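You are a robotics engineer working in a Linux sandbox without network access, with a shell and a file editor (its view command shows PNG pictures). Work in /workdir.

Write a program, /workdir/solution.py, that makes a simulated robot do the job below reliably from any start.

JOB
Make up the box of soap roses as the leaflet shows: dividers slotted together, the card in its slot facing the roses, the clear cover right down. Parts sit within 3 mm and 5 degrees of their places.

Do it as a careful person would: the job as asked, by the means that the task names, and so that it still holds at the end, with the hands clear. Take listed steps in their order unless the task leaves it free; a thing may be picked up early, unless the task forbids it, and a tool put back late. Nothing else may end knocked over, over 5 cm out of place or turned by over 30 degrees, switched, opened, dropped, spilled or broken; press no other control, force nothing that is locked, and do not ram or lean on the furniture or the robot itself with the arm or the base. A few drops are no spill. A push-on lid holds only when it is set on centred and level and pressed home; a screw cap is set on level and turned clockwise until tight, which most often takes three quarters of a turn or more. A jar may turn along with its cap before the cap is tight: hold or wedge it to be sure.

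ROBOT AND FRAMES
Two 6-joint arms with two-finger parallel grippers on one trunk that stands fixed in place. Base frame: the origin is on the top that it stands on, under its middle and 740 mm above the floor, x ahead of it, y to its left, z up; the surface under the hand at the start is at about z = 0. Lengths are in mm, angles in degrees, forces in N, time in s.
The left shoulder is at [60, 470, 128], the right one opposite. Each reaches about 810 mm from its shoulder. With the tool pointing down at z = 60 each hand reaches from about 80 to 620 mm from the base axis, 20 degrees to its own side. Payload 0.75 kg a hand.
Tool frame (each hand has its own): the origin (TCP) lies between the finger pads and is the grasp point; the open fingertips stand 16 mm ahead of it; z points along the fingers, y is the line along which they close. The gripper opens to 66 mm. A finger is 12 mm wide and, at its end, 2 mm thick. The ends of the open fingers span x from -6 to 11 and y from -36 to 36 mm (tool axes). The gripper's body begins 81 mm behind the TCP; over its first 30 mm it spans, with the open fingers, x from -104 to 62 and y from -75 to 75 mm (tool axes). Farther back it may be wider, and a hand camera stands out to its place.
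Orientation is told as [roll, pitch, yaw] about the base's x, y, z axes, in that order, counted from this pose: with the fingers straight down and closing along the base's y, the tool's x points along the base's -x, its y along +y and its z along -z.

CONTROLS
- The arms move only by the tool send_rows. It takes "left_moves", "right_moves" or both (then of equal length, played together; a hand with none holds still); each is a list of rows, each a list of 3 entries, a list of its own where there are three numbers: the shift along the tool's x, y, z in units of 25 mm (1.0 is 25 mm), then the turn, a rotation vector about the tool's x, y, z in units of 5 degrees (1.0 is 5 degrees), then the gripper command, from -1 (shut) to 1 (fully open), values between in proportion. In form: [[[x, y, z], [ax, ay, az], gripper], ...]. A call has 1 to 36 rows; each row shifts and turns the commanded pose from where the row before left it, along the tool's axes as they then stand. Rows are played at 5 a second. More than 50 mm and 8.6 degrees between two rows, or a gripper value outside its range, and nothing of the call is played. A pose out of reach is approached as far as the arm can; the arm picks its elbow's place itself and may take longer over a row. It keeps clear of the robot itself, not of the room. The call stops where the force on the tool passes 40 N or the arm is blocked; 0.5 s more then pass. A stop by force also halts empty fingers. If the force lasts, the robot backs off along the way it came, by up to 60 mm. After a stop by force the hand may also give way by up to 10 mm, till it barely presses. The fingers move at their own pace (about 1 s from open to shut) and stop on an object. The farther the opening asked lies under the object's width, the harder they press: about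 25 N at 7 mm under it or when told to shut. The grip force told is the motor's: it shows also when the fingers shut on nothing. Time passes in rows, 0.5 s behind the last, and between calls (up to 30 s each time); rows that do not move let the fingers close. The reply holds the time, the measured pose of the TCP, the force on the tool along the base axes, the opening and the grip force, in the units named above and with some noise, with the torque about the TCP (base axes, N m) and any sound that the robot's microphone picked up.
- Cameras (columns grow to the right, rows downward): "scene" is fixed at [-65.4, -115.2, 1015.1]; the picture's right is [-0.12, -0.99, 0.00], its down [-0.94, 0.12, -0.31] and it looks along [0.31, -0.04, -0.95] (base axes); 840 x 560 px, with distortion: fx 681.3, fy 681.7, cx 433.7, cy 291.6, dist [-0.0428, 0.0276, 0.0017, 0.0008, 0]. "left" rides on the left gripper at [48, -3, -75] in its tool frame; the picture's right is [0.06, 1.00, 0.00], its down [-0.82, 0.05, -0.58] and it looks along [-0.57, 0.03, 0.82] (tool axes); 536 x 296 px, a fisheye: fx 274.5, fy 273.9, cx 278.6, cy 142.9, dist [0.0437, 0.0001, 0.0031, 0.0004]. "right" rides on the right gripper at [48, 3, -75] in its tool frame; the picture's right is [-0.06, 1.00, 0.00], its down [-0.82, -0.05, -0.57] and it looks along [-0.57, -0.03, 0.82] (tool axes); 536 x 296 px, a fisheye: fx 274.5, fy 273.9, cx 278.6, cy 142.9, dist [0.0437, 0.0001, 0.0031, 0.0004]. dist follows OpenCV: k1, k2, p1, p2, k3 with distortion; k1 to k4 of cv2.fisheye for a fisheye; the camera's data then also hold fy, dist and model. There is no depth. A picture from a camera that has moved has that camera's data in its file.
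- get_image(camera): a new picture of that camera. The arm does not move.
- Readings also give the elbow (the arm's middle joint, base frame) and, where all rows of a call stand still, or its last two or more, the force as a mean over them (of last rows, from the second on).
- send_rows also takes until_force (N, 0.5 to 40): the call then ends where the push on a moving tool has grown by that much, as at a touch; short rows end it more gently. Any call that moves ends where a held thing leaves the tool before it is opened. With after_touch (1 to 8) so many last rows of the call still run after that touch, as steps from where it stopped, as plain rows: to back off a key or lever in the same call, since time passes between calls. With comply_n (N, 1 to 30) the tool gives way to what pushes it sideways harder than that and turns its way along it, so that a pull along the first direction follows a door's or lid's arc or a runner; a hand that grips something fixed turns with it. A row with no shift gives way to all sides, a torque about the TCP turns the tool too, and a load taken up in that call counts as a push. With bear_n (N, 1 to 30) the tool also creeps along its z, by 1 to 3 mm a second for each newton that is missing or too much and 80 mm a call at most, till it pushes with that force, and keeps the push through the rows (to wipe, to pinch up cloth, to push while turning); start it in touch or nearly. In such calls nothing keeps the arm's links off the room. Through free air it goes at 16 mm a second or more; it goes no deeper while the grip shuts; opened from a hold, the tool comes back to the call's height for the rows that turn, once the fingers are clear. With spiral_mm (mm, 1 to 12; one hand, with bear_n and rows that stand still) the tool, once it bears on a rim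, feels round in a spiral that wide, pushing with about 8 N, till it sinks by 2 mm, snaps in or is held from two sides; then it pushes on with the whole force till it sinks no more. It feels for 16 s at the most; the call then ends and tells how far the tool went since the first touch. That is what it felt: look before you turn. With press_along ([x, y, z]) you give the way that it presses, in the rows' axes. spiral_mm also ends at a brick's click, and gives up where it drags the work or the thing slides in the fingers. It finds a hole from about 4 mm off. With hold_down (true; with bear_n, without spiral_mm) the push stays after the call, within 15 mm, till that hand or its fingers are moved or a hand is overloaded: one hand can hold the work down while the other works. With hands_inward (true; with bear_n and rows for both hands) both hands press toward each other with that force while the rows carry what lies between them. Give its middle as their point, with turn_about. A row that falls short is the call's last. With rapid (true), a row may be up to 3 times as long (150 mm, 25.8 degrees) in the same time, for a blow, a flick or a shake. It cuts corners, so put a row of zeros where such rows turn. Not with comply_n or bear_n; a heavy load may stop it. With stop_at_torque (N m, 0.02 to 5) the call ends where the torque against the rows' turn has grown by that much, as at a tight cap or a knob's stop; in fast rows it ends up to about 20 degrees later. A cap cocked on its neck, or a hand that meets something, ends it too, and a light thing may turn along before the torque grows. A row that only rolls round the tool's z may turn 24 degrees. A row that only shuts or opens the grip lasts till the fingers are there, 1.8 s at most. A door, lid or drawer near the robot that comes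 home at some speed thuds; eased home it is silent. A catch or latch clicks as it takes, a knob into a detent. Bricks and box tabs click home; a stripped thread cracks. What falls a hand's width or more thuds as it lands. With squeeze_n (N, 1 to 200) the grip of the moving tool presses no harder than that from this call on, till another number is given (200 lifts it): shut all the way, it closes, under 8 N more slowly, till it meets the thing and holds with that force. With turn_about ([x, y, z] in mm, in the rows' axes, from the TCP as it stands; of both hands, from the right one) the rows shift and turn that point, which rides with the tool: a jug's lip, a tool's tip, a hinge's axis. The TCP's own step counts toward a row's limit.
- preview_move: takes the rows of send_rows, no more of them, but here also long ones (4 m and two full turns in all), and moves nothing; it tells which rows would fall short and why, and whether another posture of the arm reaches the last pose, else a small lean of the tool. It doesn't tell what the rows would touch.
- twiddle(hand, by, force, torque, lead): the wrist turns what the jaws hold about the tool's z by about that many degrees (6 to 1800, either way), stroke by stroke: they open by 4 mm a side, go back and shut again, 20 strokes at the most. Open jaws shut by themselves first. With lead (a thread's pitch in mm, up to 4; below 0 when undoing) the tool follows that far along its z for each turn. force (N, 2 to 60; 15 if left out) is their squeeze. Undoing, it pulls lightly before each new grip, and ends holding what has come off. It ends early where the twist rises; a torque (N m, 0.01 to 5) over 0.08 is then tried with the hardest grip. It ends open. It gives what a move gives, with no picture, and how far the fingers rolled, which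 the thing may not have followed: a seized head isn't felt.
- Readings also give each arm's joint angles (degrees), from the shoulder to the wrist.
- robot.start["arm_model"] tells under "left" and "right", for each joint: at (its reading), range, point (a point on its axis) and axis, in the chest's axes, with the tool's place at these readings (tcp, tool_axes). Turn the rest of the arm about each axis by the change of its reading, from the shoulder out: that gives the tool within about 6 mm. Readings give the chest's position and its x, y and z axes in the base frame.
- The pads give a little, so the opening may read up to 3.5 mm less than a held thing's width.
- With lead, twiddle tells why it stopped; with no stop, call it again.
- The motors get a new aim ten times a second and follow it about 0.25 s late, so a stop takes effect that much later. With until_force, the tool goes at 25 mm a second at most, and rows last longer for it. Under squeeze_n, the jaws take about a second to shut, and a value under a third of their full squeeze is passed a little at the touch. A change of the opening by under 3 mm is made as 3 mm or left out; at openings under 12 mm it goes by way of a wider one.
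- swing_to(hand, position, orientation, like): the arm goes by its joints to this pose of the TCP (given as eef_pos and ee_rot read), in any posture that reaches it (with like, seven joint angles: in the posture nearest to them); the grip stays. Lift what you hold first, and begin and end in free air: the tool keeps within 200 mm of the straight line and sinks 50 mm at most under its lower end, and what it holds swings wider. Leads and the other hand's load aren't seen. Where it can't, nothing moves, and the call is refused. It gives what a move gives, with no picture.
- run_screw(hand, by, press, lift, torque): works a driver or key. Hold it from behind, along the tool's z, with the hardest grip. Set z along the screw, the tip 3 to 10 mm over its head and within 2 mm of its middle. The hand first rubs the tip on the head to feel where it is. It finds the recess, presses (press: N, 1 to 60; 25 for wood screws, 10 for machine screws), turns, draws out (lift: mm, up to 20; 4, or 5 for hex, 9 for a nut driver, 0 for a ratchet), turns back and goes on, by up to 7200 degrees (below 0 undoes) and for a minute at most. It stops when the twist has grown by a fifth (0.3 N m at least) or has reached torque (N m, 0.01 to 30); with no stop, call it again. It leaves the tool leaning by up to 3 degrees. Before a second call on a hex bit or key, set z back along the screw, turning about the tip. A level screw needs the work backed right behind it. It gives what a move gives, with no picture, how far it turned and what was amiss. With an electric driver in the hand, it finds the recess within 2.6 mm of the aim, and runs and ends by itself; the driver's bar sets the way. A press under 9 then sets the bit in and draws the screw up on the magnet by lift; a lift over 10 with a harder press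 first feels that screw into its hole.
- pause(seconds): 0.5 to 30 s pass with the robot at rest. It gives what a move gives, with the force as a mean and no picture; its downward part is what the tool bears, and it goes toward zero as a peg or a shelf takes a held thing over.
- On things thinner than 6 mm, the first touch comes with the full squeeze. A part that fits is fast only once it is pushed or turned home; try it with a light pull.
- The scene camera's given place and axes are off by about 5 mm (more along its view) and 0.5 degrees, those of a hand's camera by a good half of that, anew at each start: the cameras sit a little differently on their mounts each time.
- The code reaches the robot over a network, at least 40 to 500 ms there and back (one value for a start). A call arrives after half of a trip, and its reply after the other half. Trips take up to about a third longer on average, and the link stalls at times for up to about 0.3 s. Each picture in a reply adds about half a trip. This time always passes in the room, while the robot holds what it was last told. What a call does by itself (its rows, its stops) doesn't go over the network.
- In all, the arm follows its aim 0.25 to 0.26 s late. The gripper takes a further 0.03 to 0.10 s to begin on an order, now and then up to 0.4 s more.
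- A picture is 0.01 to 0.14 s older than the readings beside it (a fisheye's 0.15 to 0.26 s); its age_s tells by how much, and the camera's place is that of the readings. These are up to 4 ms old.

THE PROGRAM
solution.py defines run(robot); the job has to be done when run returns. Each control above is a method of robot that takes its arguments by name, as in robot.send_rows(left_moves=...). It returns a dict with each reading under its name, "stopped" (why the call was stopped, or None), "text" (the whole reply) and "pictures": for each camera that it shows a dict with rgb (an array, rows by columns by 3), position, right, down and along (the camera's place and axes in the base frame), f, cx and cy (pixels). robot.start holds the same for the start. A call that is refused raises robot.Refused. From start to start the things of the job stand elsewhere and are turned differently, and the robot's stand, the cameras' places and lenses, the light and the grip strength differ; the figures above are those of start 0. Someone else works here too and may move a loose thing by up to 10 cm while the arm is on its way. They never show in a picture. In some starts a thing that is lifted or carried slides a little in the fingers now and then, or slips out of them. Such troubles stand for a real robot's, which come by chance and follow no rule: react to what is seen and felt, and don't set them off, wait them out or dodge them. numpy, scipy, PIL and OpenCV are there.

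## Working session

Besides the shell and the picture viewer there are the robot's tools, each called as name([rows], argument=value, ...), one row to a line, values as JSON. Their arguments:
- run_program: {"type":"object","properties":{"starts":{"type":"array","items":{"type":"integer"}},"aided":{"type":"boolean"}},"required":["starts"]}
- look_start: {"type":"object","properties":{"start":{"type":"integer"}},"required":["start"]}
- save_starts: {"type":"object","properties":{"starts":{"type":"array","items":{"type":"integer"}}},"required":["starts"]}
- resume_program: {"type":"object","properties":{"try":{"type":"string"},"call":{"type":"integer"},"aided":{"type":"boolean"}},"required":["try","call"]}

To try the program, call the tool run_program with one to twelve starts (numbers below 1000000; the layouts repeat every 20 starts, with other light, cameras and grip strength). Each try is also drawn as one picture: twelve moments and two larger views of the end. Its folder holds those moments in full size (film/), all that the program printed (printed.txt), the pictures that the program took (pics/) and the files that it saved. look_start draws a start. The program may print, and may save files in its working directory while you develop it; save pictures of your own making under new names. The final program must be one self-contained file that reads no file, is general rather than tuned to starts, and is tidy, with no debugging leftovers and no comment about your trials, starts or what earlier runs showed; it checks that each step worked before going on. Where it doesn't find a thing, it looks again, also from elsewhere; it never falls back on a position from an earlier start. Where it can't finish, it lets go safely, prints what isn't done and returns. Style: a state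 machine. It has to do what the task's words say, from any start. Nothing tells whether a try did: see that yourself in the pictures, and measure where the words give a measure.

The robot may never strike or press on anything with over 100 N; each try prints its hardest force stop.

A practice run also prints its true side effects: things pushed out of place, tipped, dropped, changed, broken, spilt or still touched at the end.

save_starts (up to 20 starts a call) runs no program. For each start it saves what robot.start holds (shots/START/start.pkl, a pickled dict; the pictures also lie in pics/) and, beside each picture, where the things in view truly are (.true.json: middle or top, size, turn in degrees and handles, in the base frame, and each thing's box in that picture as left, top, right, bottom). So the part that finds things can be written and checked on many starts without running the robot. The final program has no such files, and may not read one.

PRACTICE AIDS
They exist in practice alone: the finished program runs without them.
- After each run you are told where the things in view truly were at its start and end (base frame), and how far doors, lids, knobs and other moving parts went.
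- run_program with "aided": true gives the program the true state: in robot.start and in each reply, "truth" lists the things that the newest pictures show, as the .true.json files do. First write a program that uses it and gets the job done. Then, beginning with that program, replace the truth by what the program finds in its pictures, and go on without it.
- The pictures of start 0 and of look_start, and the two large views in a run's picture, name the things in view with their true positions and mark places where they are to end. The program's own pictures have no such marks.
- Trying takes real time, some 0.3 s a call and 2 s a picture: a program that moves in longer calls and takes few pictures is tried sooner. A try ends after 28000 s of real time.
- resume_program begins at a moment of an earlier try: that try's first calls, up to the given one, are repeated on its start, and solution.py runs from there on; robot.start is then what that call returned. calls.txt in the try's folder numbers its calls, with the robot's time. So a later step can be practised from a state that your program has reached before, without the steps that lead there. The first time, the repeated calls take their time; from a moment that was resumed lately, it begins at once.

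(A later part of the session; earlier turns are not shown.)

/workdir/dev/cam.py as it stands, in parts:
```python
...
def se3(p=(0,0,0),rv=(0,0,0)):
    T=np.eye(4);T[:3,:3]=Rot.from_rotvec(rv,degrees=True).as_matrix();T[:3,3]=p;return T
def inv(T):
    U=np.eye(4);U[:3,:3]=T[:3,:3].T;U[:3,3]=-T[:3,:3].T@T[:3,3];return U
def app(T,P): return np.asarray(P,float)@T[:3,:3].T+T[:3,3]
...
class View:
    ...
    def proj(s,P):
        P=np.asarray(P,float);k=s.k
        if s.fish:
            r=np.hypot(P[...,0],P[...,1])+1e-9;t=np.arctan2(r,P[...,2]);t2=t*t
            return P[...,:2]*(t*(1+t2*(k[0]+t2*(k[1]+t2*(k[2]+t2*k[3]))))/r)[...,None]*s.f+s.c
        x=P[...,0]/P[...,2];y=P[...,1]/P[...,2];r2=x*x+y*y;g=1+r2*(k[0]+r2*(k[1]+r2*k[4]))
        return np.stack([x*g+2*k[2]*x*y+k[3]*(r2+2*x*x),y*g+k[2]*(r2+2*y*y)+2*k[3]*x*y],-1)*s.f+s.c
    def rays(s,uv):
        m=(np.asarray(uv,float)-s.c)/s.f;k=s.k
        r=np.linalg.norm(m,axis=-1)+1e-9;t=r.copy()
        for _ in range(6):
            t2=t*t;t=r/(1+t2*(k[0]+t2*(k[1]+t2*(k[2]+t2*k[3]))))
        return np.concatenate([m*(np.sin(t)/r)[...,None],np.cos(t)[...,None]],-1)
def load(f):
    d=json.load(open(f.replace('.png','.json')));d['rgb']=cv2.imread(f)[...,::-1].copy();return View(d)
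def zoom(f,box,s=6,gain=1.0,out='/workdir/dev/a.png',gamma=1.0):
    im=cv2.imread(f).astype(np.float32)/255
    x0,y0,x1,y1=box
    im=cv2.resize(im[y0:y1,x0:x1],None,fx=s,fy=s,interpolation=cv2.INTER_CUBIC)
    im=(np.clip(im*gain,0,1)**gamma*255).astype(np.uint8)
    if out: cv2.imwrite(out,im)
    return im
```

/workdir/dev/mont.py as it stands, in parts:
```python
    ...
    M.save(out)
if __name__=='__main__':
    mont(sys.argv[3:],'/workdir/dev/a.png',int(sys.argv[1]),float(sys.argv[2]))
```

View /workdir/dev/a.png

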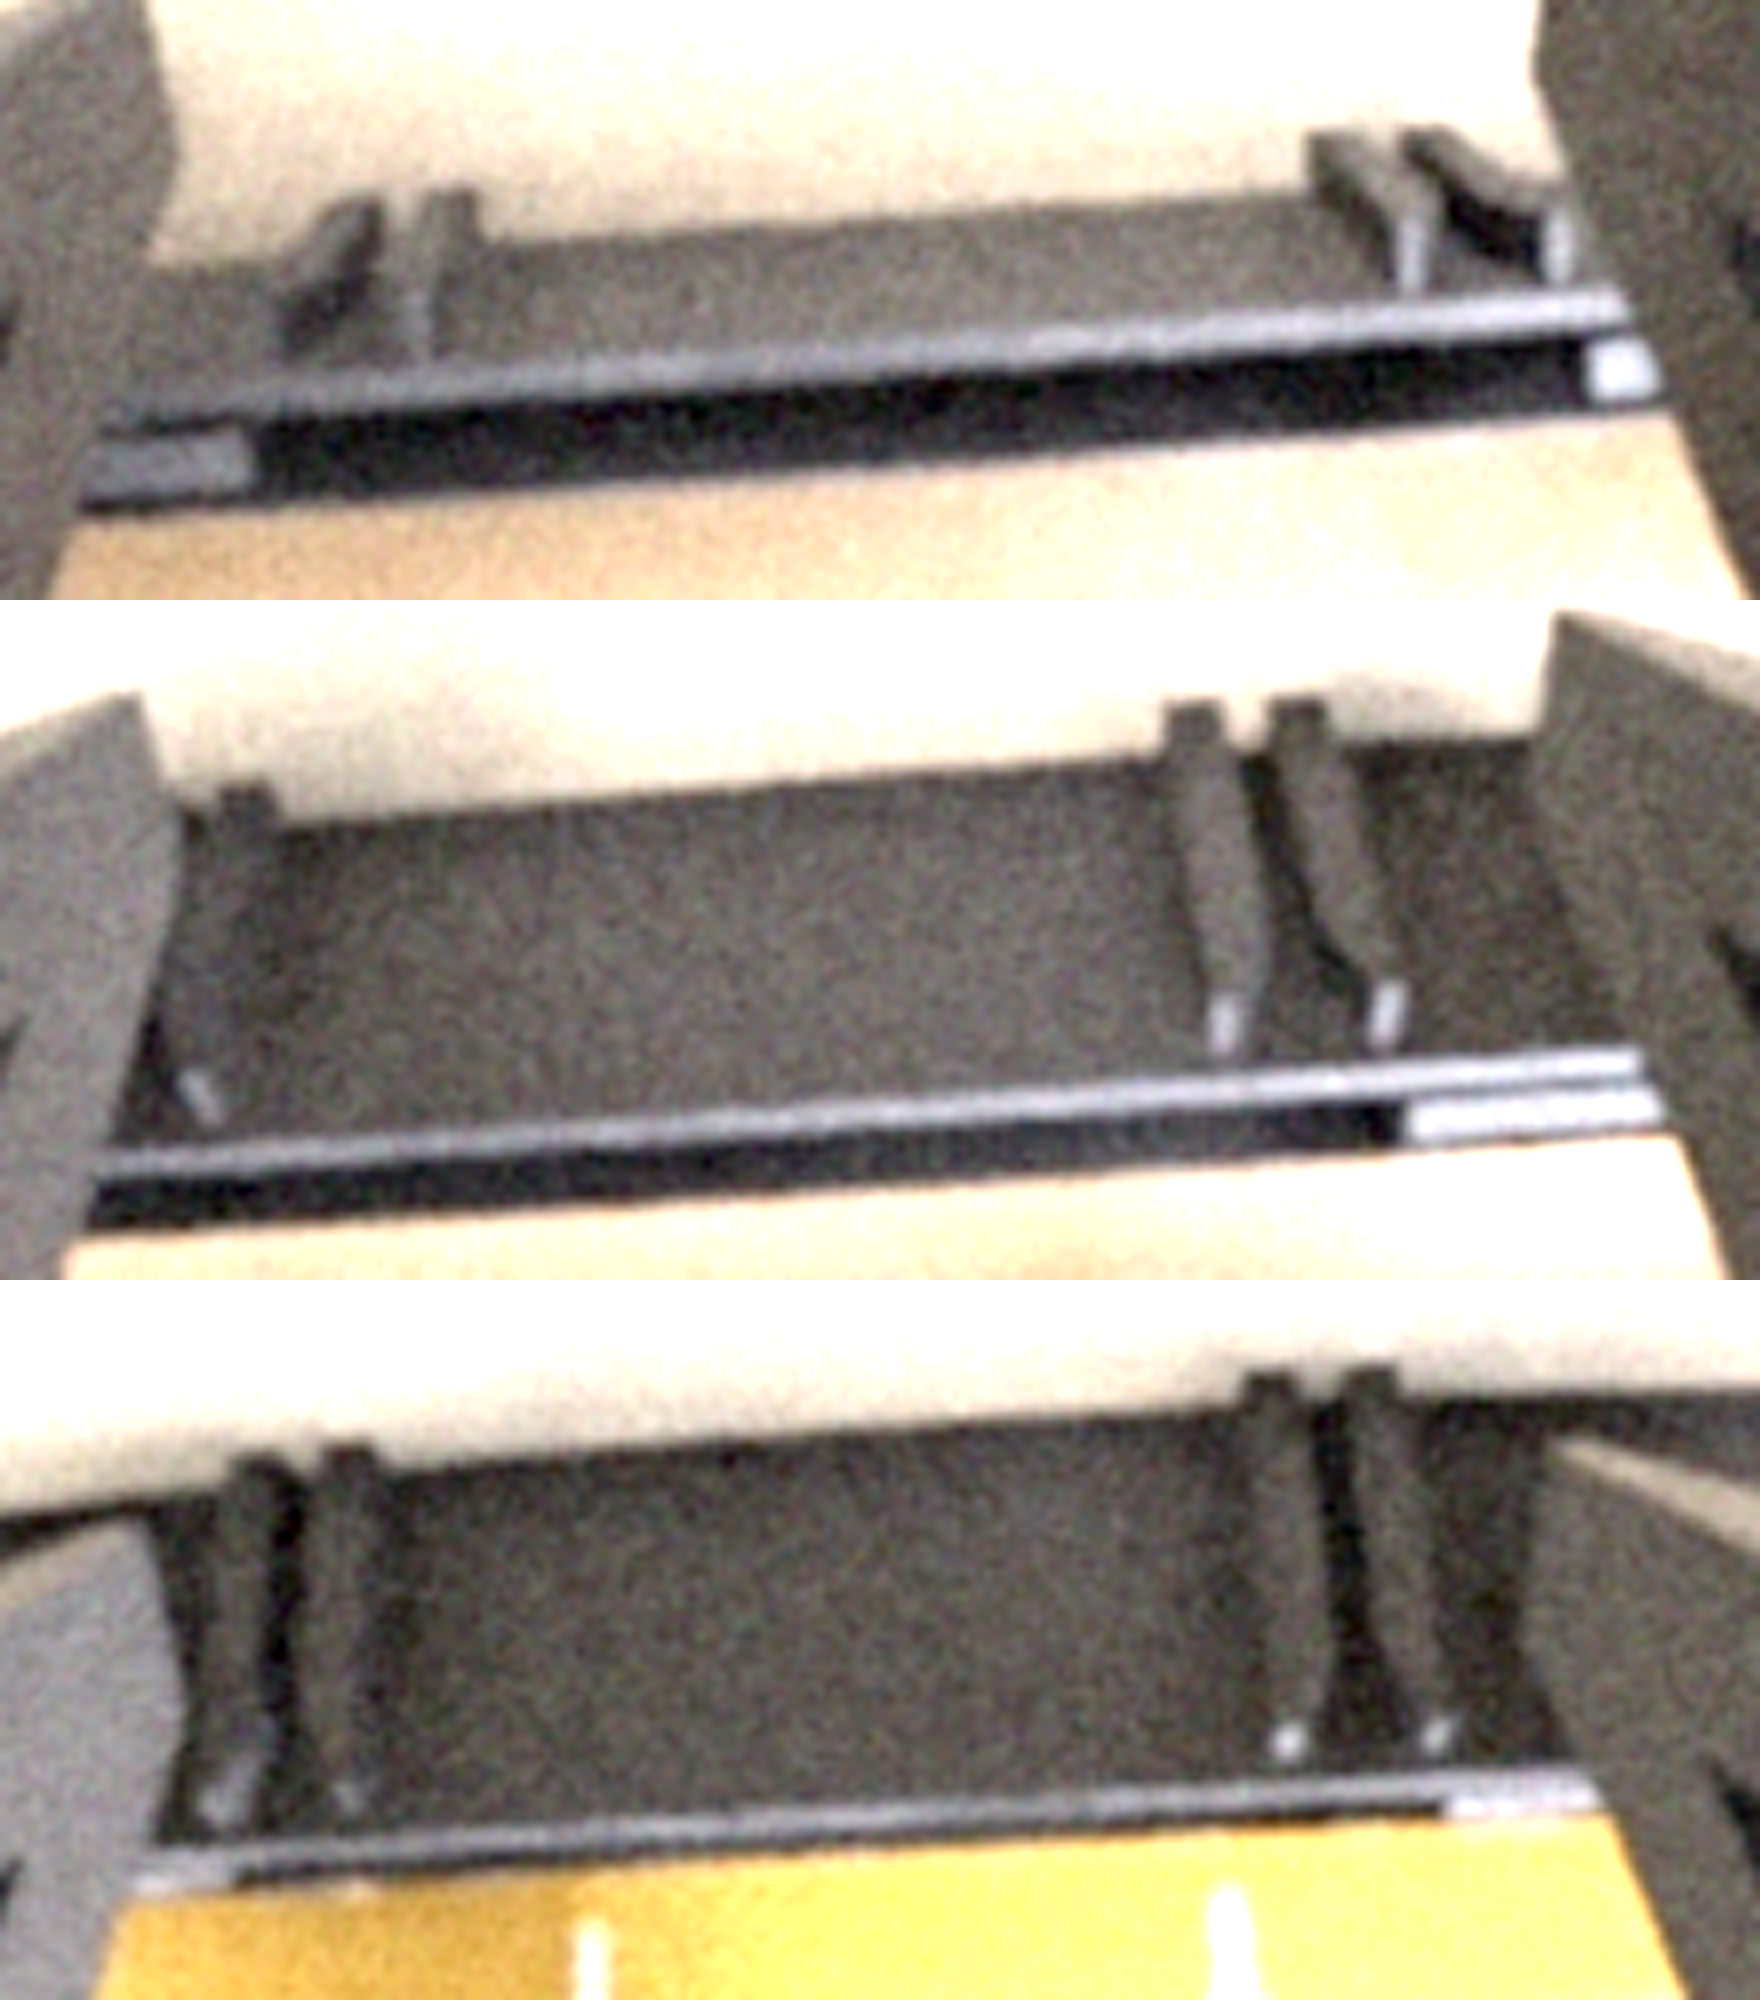

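```bash
cd /workdir; python3 -c "
import sys;sys.path.insert(0,'dev')
from cam import *
import pickle
s,log=pickle.load(open('runs/004_start0/log.pkl','rb'))
print([e['r']['right_gripper_width'] for e in log[:8]])
p='runs/004_start0/pics/'
ims=[]
for n in ('003','006','010'):
    a=zoom(p+n+'_right.png',(0,70,536,296),3,2.2,None,0.8)
    for x in range(0,536,20):
        cv2.line(a,(x*3+1,0),(x*3+1,8),(0,0,255));cv2.putText(a,str(x),(x*3-8,20),0,0.35,(0,0,255))
    for y in range(80,296,20):
        cv2.line(a,(0,(y-70)*3+1),(8,(y-70)*3+1),(0,0,255));cv2.putText(a,str(y),(10,(y-70)*3+4),0,0.35,(0,0,255))
    ims.append(a)
cv2.imwrite('dev/a.png',np.vstack(ims))
"
```

```text
[65.9, 65.9, 33.0, 17.0, 3.8, 0.0, 0.0, 0.0]
```

View /workdir/dev/a.png

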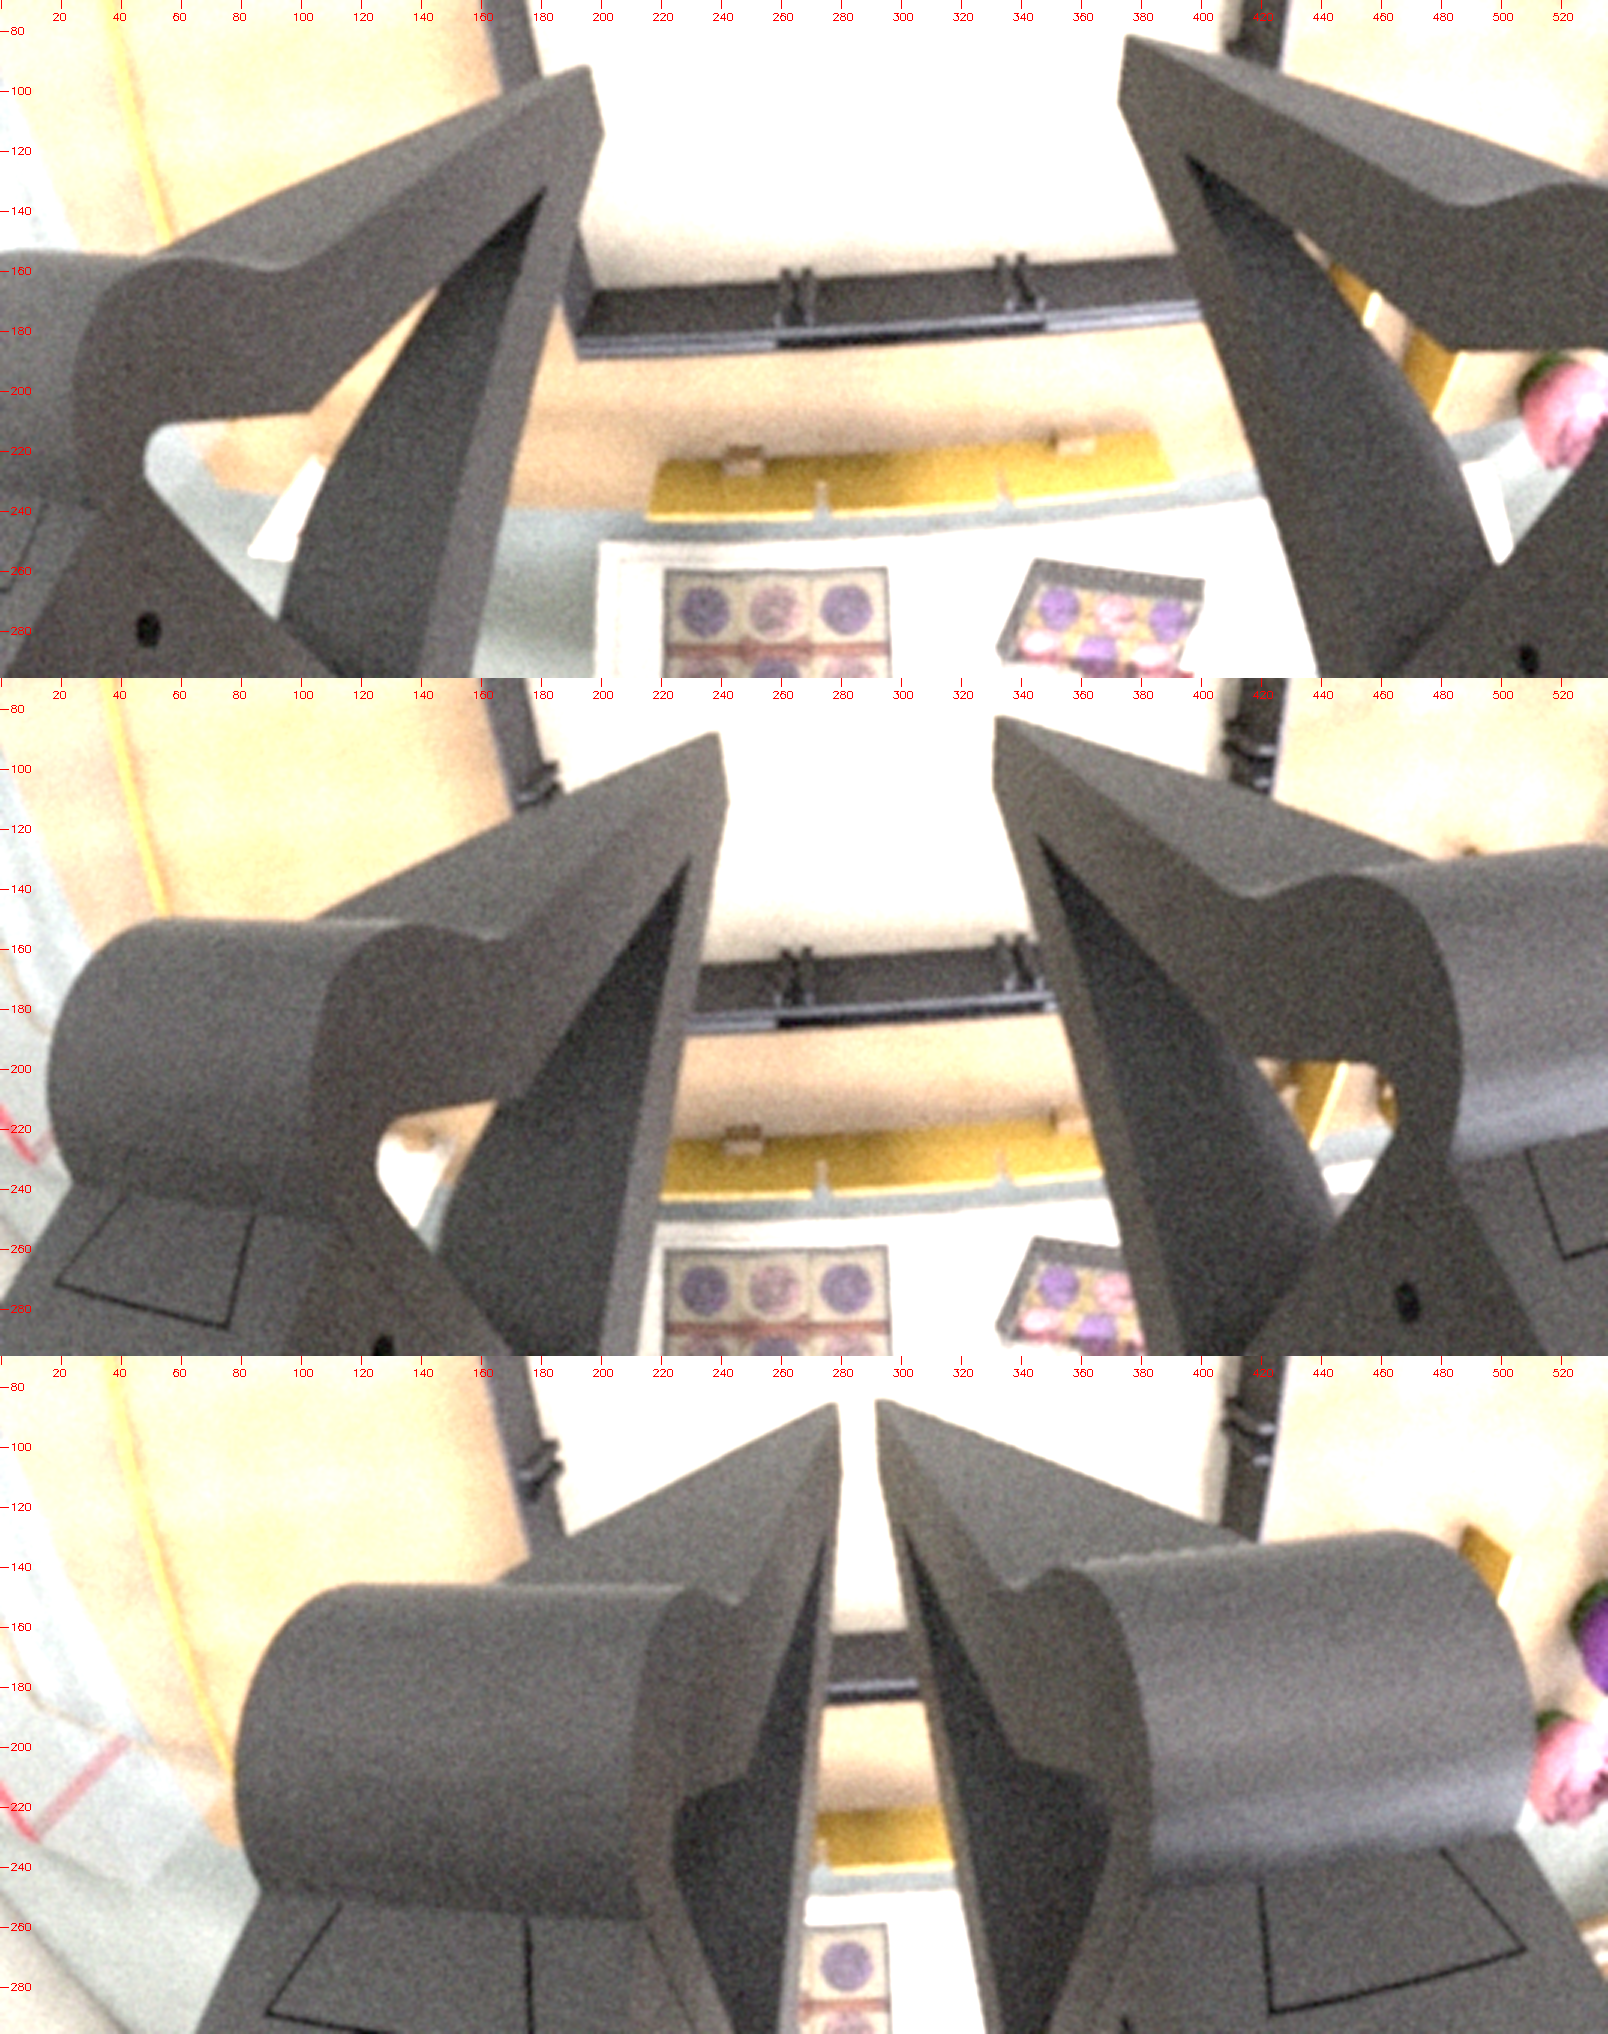

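```bash
cd /workdir; cat > dev/edge.py <<'E'
from cam import *
from scipy.ndimage import map_coordinates
def seg(a,b,step=4.,trim=1.5):
    a=np.array(a,float);b=np.array(b,float);L=np.linalg.norm(b-a)
    n=max(1,int(round((L-2*trim)/step)));return a,b,(trim+(np.arange(n)+.5)/n*(L-2*trim))/L
def cast(o,d,boxes):
    with np.errstate(divide='ignore',invalid='ignore'):
        i=1/d[:,None,:];t0=(boxes[None,:,:3]-o)*i;t1=(boxes[None,:,3:]-o)*i
    a=np.minimum(t0,t1).max(2);b=np.maximum(t0,t1).min(2)
    a[(a>b)|(a<0)]=np.inf
    k=a.argmin(1);t=a[np.arange(len(d)),k]
    return t,np.where(np.isfinite(t),k,-1)
def measure(img,uv,n,R):
    """rising edge along n"""
    s=np.arange(-R-2,R+2.01,.5);t=np.c_[-n[:,1],n[:,0]]
    prof=0
    for o in(-1,0,1):
        q=uv[:,None]+n[:,None]*s[None,:,None]+t[:,None]*o
        prof=prof+map_coordinates(img,[q[...,1],q[...,0]],order=1,mode='nearest')/3
    g=prof[:,4:]-prof[:,:-4];sg=s[2:-2]
    k=(g[:,2:-2]*np.exp(-.5*(sg[2:-2]/(R*1.2))**2)).argmax(1)+2;i=np.arange(len(uv))
    a,b,c=g[i,k-1],g[i,k],g[i,k+1]
    off=sg[k]+.5*np.clip(.5*(a-c)/np.minimum(a-2*b+c,-1e-6),-1,1)
    return off,b
E
cat > dev/fit_tray.py <<'E'
import sys;sys.path.insert(0,'/workdir/dev')
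from edge import *
import pickle
from scipy.optimize import least_squares
st,log_=pickle.load(open('runs/004_start0/log.pkl','rb'))
E=[e for e in log_ if 'pic' in e]
G=dict(ax=94.,yf=-65.,yb=61.,zf=3.,ox=96.,of=-68.,ob=68.,zl=10.,rx=31.,ry=-2.,rd=5.,r0=1.5,r1=4.5,bias=0.)
def model(g):
    ax,yf,yb,zf,ox,of,ob,zl,rx,ry,rd,r0,r1=[g[k] for k in 'ax yf yb zf ox of ob zl rx ry rd r0 r1'.split()]
    B=[[-ax,yf,zf-1,ax,yb,zf],[-102,-74,0,102,74,zf-1],[-102,-74,0,-ox,74,zl],[ox,-74,0,102,74,zl],[-102,-74,0,102,of,zl],[-102,ob,0,102,74,zl],
       [-ox,of,0,-ax,ob,36],[ax,of,0,ox,ob,36],[-ox,of,0,ox,yf,36],[-ox,yb,0,ox,ob,36]]
    S=[]
    def rect(x,y0,y1,z,n):
        for a,b in(((-x,y0),(x,y0)),((x,y0),(x,y1)),((x,y1),(-x,y1)),((-x,y1),(-x,y0))): S.append(((*a,z),(*b,z),n))
    rect(ax,yf,yb,zf,40);rect(ax,yf,yb,36,40);rect(ox,of,ob,36,40);rect(102,-74,74,0,30);rect(102,-74,74,zl,30)
    for sx in(-1,1):
        for y in(of,ob):S.append(((sx*ox,y,zl),(sx*ox,y,36),6))
        for s in(-1,1):
            lo,hi=sorted((s*r0,s*r1))
            for y0,y1,ye in((yf,yf+rd,yf+rd),(yb-rd,yb,yb-rd)):
                B.append([sx*rx+lo,y0,0,sx*rx+hi,y1,26])
                for x in(sx*rx+lo,sx*rx+hi):
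                    S.append(((x,y0,zf),(x,y1,zf),2));S.append(((x,ye,zf),(x,ye,24),6))
                S.append(((sx*rx+lo,ye,zf),(sx*rx+hi,ye,zf),1))
            x0,x1=sorted((sx*ax,sx*(ax-rd)));xe=sx*(ax-rd)
            B.append([x0,ry+lo,0,x1,ry+hi,26])
            for y in(ry+lo,ry+hi):
                S.append(((x0,y,zf),(x1,y,zf),2));S.append(((xe,y,zf),(xe,y,24),6))
            S.append(((xe,ry+lo,zf),(xe,ry+hi,zf),1))
    P=[];D=[]
    for a,b,n in S:
        a=np.array(a,float);b=np.array(b,float);t=(np.arange(n)+1)/(n+1)
        P.append(a+t[:,None]*(b-a));D.append(np.tile((b-a)/np.linalg.norm(b-a),(n,1)))
    return np.array(B,float),np.vstack(P),np.vstack(D)
def fmask(w):
    m=np.zeros((296,536),np.uint8);d=w/66
    L=np.array([[280-84*d,80+5*d],[287-80*d,112],[280-115*d,296],[0,296],[0,138],[150-100*d,135]]);Rr=np.array([[284+88*d,78],[280+85*d,105],[300+130*d,296],[536,296],[536,118],[430+100*d,120]])
    cv2.fillPoly(m,[L.astype(np.int32)],1);cv2.fillPoly(m,[Rr.astype(np.int32)],1)
    return cv2.dilate(m,np.ones((7,7)))
Tt=se3([296,-169,9],[0,0,-90.9])
V=[View(e['pic']) for e in E]
for v,e in zip(V,E):
    v.g=v.rgb.astype(np.float32).mean(2);v.m=fmask(e['r']['right_gripper_width']);v.X=inv(v.T)@Tt;v.X0=v.X.copy()
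def meas(v,M,R):
    B,P,D=M;Pc=app(v.X,P);uv=v.proj(Pc);t=v.proj(app(v.X,P+.1*D))-uv;t/=np.linalg.norm(t,axis=1)[:,None];n=np.c_[-t[:,1],t[:,0]]
    ok=(uv[:,0]>3)&(uv[:,0]<532)&(uv[:,1]>3)&(uv[:,1]<292)
    ok[ok]=v.m[uv[ok,1].astype(int),uv[ok,0].astype(int)]==0
    Y=inv(v.X);o=Y[:3,3];d=P-o;L=np.linalg.norm(d,axis=1);ok&=cast(o,d/L[:,None],B)[0]>L-.5
    dark=lambda s:cast(o,v.rays(uv+s*n)@Y[:3,:3].T,B)[1]>0
    a,b=dark(-.5),dark(.5);ok&=(a!=b)&(a==dark(-2))&(b==dark(2))
    n[b]*=-1;i=np.where(ok)[0]
    off,g=measure(v.g,uv[i],n[i],R);k=g>18
    i=i[k];return i,uv[i]+n[i]*off[k,None],n[i]
def res(v,X,P,m,b=0):
    return ((v.proj(app(X,P[m[0]]))-m[1])*m[2]).sum(1)+b
def fitpose(v,M,R,sig=(8,3)):
    m=meas(v,M,R);X=v.X
    f=lambda x:np.r_[res(v,se3(x[:3],x[3:])@X,M[1],m,G['bias'])/max(.3,R/6),log(se3(x[:3],x[3:])@X@inv(v.X0))/np.repeat(sig,3)]
    x=least_squares(f,np.zeros(6),loss='cauchy').x;v.X=se3(x[:3],x[3:])@X
def draw(v,M,s=2):
    im=cv2.resize(v.rgb[...,::-1],None,fx=s,fy=s,interpolation=cv2.INTER_CUBIC);m=meas(v,M,2)
    for p in v.proj(app(v.X,M[1][m[0]])):cv2.circle(im,tuple(((p+.5)*s-.5).round().astype(int)),1,(0,0,255),-1)
    return im
if __name__=='__main__':
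    M=model(G)
    for v in V:
        for R in(25,20,15,10,6,4,3):fitpose(v,M,R)
    K=list(G)
    for it in range(5):
        M=model(G);ms=[meas(v,M,3) for v in V]
        def f(x):
            g=dict(zip(K,x[:len(K)]));P=model(g)[1];y=x[len(K):].reshape(-1,6)
            return np.concatenate([res(v,se3(a[:3],a[3:])@v.X,P,m,g['bias'])/.3 for v,a,m in zip(V,y,ms)]+[y.ravel()/5,(x[:len(K)]-list(G.values()))/2])
        x=least_squares(f,np.r_[list(G.values()),np.zeros(6*len(V))],loss='cauchy',max_nfev=12).x
        G.update(zip(K,x[:len(K)]))
        for v,a in zip(V,x[len(K):].reshape(-1,6)):v.X=se3(a[:3],a[3:])@v.X
        print({k:round(float(a),2) for k,a in G.items()})
    M=model(G)
    for v,e in zip(V,E):
        m=meas(v,M,3);r=res(v,v.X,M[1],m,G['bias']);Tc=Tt@inv(v.X)
        print(len(r),round(np.median(abs(r)),2),np.round(Tc[:3,3]-v.T[:3,3],1),np.round(log(Tc@inv(v.T))[3:],2),e['r']['right_joint angles'])
    pickle.dump((G,[v.X for v in V]),open('dev/tray_fit.pkl','wb'))
    ims=[draw(V[i],M) for i in(0,5,9,11,12,16,26,28)]
    cv2.imwrite('dev/a.png',cv2.resize(np.vstack([np.hstack(ims[i:i+2]) for i in range(0,8,2)]),None,fx=.7,fy=.7,interpolation=cv2.INTER_AREA))
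E
time python3 dev/fit_tray.py
```

```text
{'ax': 91.92, 'yf': -65.33, 'yb': 58.45, 'zf': 6.08, 'ox': 95.39, 'of': -67.95, 'ob': 66.31, 'zl': 6.29, 'rx': 31.14, 'ry': -3.98, 'rd': 3.69, 'r0': 0.8, 'r1': 5.35, 'bias': -0.91}
{'ax': 91.72, 'yf': -65.06, 'yb': 58.18, 'zf': 6.54, 'ox': 95.39, 'of': -68.15, 'ob': 66.49, 'zl': 7.13, 'rx': 31.41, 'ry': -4.19, 'rd': 3.44, 'r0': 0.63, 'r1': 5.58, 'bias': -1.24}
{'ax': 91.46, 'yf': -64.9, 'yb': 57.93, 'zf': 7.28, 'ox': 95.34, 'of': -68.21, 'ob': 66.53, 'zl': 7.7, 'rx': 31.37, 'ry': -4.27, 'rd': 3.44, 'r0': 0.74, 'r1': 5.61, 'bias': -1.32}
{'ax': 91.35, 'yf': -64.62, 'yb': 57.68, 'zf': 8.45, 'ox': 95.13, 'of': -67.84, 'ob': 66.55, 'zl': 8.26, 'rx': 31.29, 'ry': -4.14, 'rd': 3.51, 'r0': 0.72, 'r1': 5.56, 'bias': -1.35}
{'ax': 92.26, 'yf': -65.36, 'yb': 58.26, 'zf': 10.04, 'ox': 94.55, 'of': -67.35, 'ob': 66.57, 'zl': 6.66, 'rx': 31.11, 'ry': -3.62, 'rd': 3.77, 'r0': 1.13, 'r1': 5.14, 'bias': -0.75}
214 0.27 [  9.2 -13.1   8.3] [ 1.31  5.67 -1.67] [56.2, 3.1, 0.0, 103.7, -0.1, 73.6, 56.2]
184 0.39 [  9.8 -16.2   8.1] [ 2.14  5.75 -2.02] [56.2, 3.0, 0.0, 103.8, 0.0, 73.5, 56.2]
170 0.33 [  9.6 -15.    8.2] [ 1.83  5.7  -1.94] [56.2, 3.0, 0.0, 103.8, 0.0, 73.6, 56.2]
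178 0.31 [  7.9 -15.4   7.8] [ 2.02  5.2  -2.01] [56.2, 3.0, 0.0, 103.8, 0.0, 73.6, 56.1]
179 0.3 [  7.2 -18.    7.4] [ 2.69  4.94 -2.11] [56.2, 3.0, 0.0, 103.8, 0.0, 73.6, 56.1]
86 0.43 [ 13.7 -27.2   5.4] [ 6.02  4.46 -2.16] [52.1, 10.1, 0.0, 105.2, 0.0, 64.4, 52.0]
97 0.31 [  7.5 -21.6   8.9] [ 5.58  5.   -1.49] [41.6, 23.4, 0.0, 89.3, 13.5, 82.6, 38.0]
127 0.25 [  9.5 -13.2  11.3] [ 2.91  5.59 -1.24] [43.9, 27.5, 0.0, 85.2, 13.8, 82.5, 39.9]
122 0.33 [  7.7 -11.    9.4] [ 2.2   5.27 -1.85] [43.3, 22.3, 0.0, 91.9, 7.4, 74.2, 40.4]
88 0.2 [  6.9 -10.2   4.3] [-0.49  4.04 -3.54] [58.0, 14.1, 0.0, 107.9, -22.1, 50.2, 71.1]
51 0.14 [ 46.2 -43.7 -16.8] [-1.04  2.59 -6.05] [69.4, 12.5, 0.0, 118.3, -53.8, 48.2, 106.3]
164 0.39 [10.1 -5.   8.1] [-0.32  6.28 -2.94] [52.1, 10.0, 0.0, 106.1, -0.1, 63.5, 7.1]
62 0.24 [-6.2 -6.5  3.8] [ 0.6   0.45 -2.36] [52.0, 10.4, 0.0, 105.7, 0.0, 64.1, -38.1]
86 1.52 [ 27.5 -36.   -5.5] [11.33 11.69  3.51] [58.8, 25.0, 0.0, 86.9, -5.2, 76.8, -29.5]
105 0.7 [ 9.  -3.   4.1] [ 1.8   4.97 -0.54] [48.0, 10.2, 0.0, 115.8, 34.1, 36.7, -66.8]
167 0.56 [  7.7 -14.7   5. ] [ 1.52  4.74 -2.28] [59.8, 24.4, 0.0, 78.5, -9.8, 94.5, -29.2]
140 0.23 [ 1.6 -4.9  3.2] [ 0.02  3.27 -1.83] [52.1, 10.7, 0.0, 104.0, -0.2, 66.1, -87.8]
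141 0.49 [ 4.8 -5.6 -0.1] [ 0.04  4.87 -1.57] [52.0, 10.4, 0.0, 104.4, -0.1, 65.6, -127.9]
107 0.39 [ 1.3 -6.   0.9] [-0.72  3.04 -1.8 ] [59.2, 10.8, 0.0, 107.7, -0.2, 61.1, -120.8]
169 0.26 [ 0.8 -6.6 -0.3] [ 0.63  4.16 -1.3 ] [48.0, 10.4, 0.0, 95.1, -0.1, 74.2, -132.0]
170 0.45 [ 4.2 -3.9  4.7] [-0.41  4.47 -1.86] [51.8, 7.9, 0.0, 99.8, 0.0, 72.9, -38.5]
160 0.29 [10.4 -6.5  8.1] [-0.02  6.06 -2.33] [51.8, 7.7, 0.0, 100.0, 0.0, 72.8, 51.7]
183 0.17 [ -0.  -18.3   7. ] [ 2.61  3.69 -0.71] [51.8, 7.6, 0.0, 100.0, 0.2, 72.9, 96.1]
209 0.16 [  3.6 -12.6   3.5] [ 0.64  4.51 -1.5 ] [55.1, 12.5, 0.0, 92.5, 0.0, 75.1, 145.0]
116 0.25 [  1.3 -13.8   3.7] [ 3.24  3.67 -2.05] [45.5, 4.7, 0.0, 117.1, 0.1, 58.6, 135.1]
312 0.19 [  5.9 -10.6   6.3] [1.89 4.43 0.64] [39.4, -0.4, 0.0, 90.1, 24.7, 86.4, 98.4]
244 0.2 [  7.7 -15.5   8.4] [2.02 4.37 0.7 ] [42.9, 16.0, 0.0, 67.8, 18.5, 113.6, 48.1]
307 0.2 [10.7 -8.3  5.4] [ 0.16  5.25 -0.46] [53.2, 22.6, 0.0, 57.8, -3.6, 124.4, -8.1]
177 0.28 [10.2 -4.8  9.6] [-0.37  6.51 -2.41] [57.2, -20.0, 0.0, 132.9, -4.1, 52.7, 14.3]
157 0.21 [  9.1 -10.3   7.2] [-1.25  3.9  -4.03] [76.5, 0.6, 0.0, 124.8, -25.1, 52.3, 91.8]
real	0m33.578s
user	0m41.695s
sys	0m0.355s
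```

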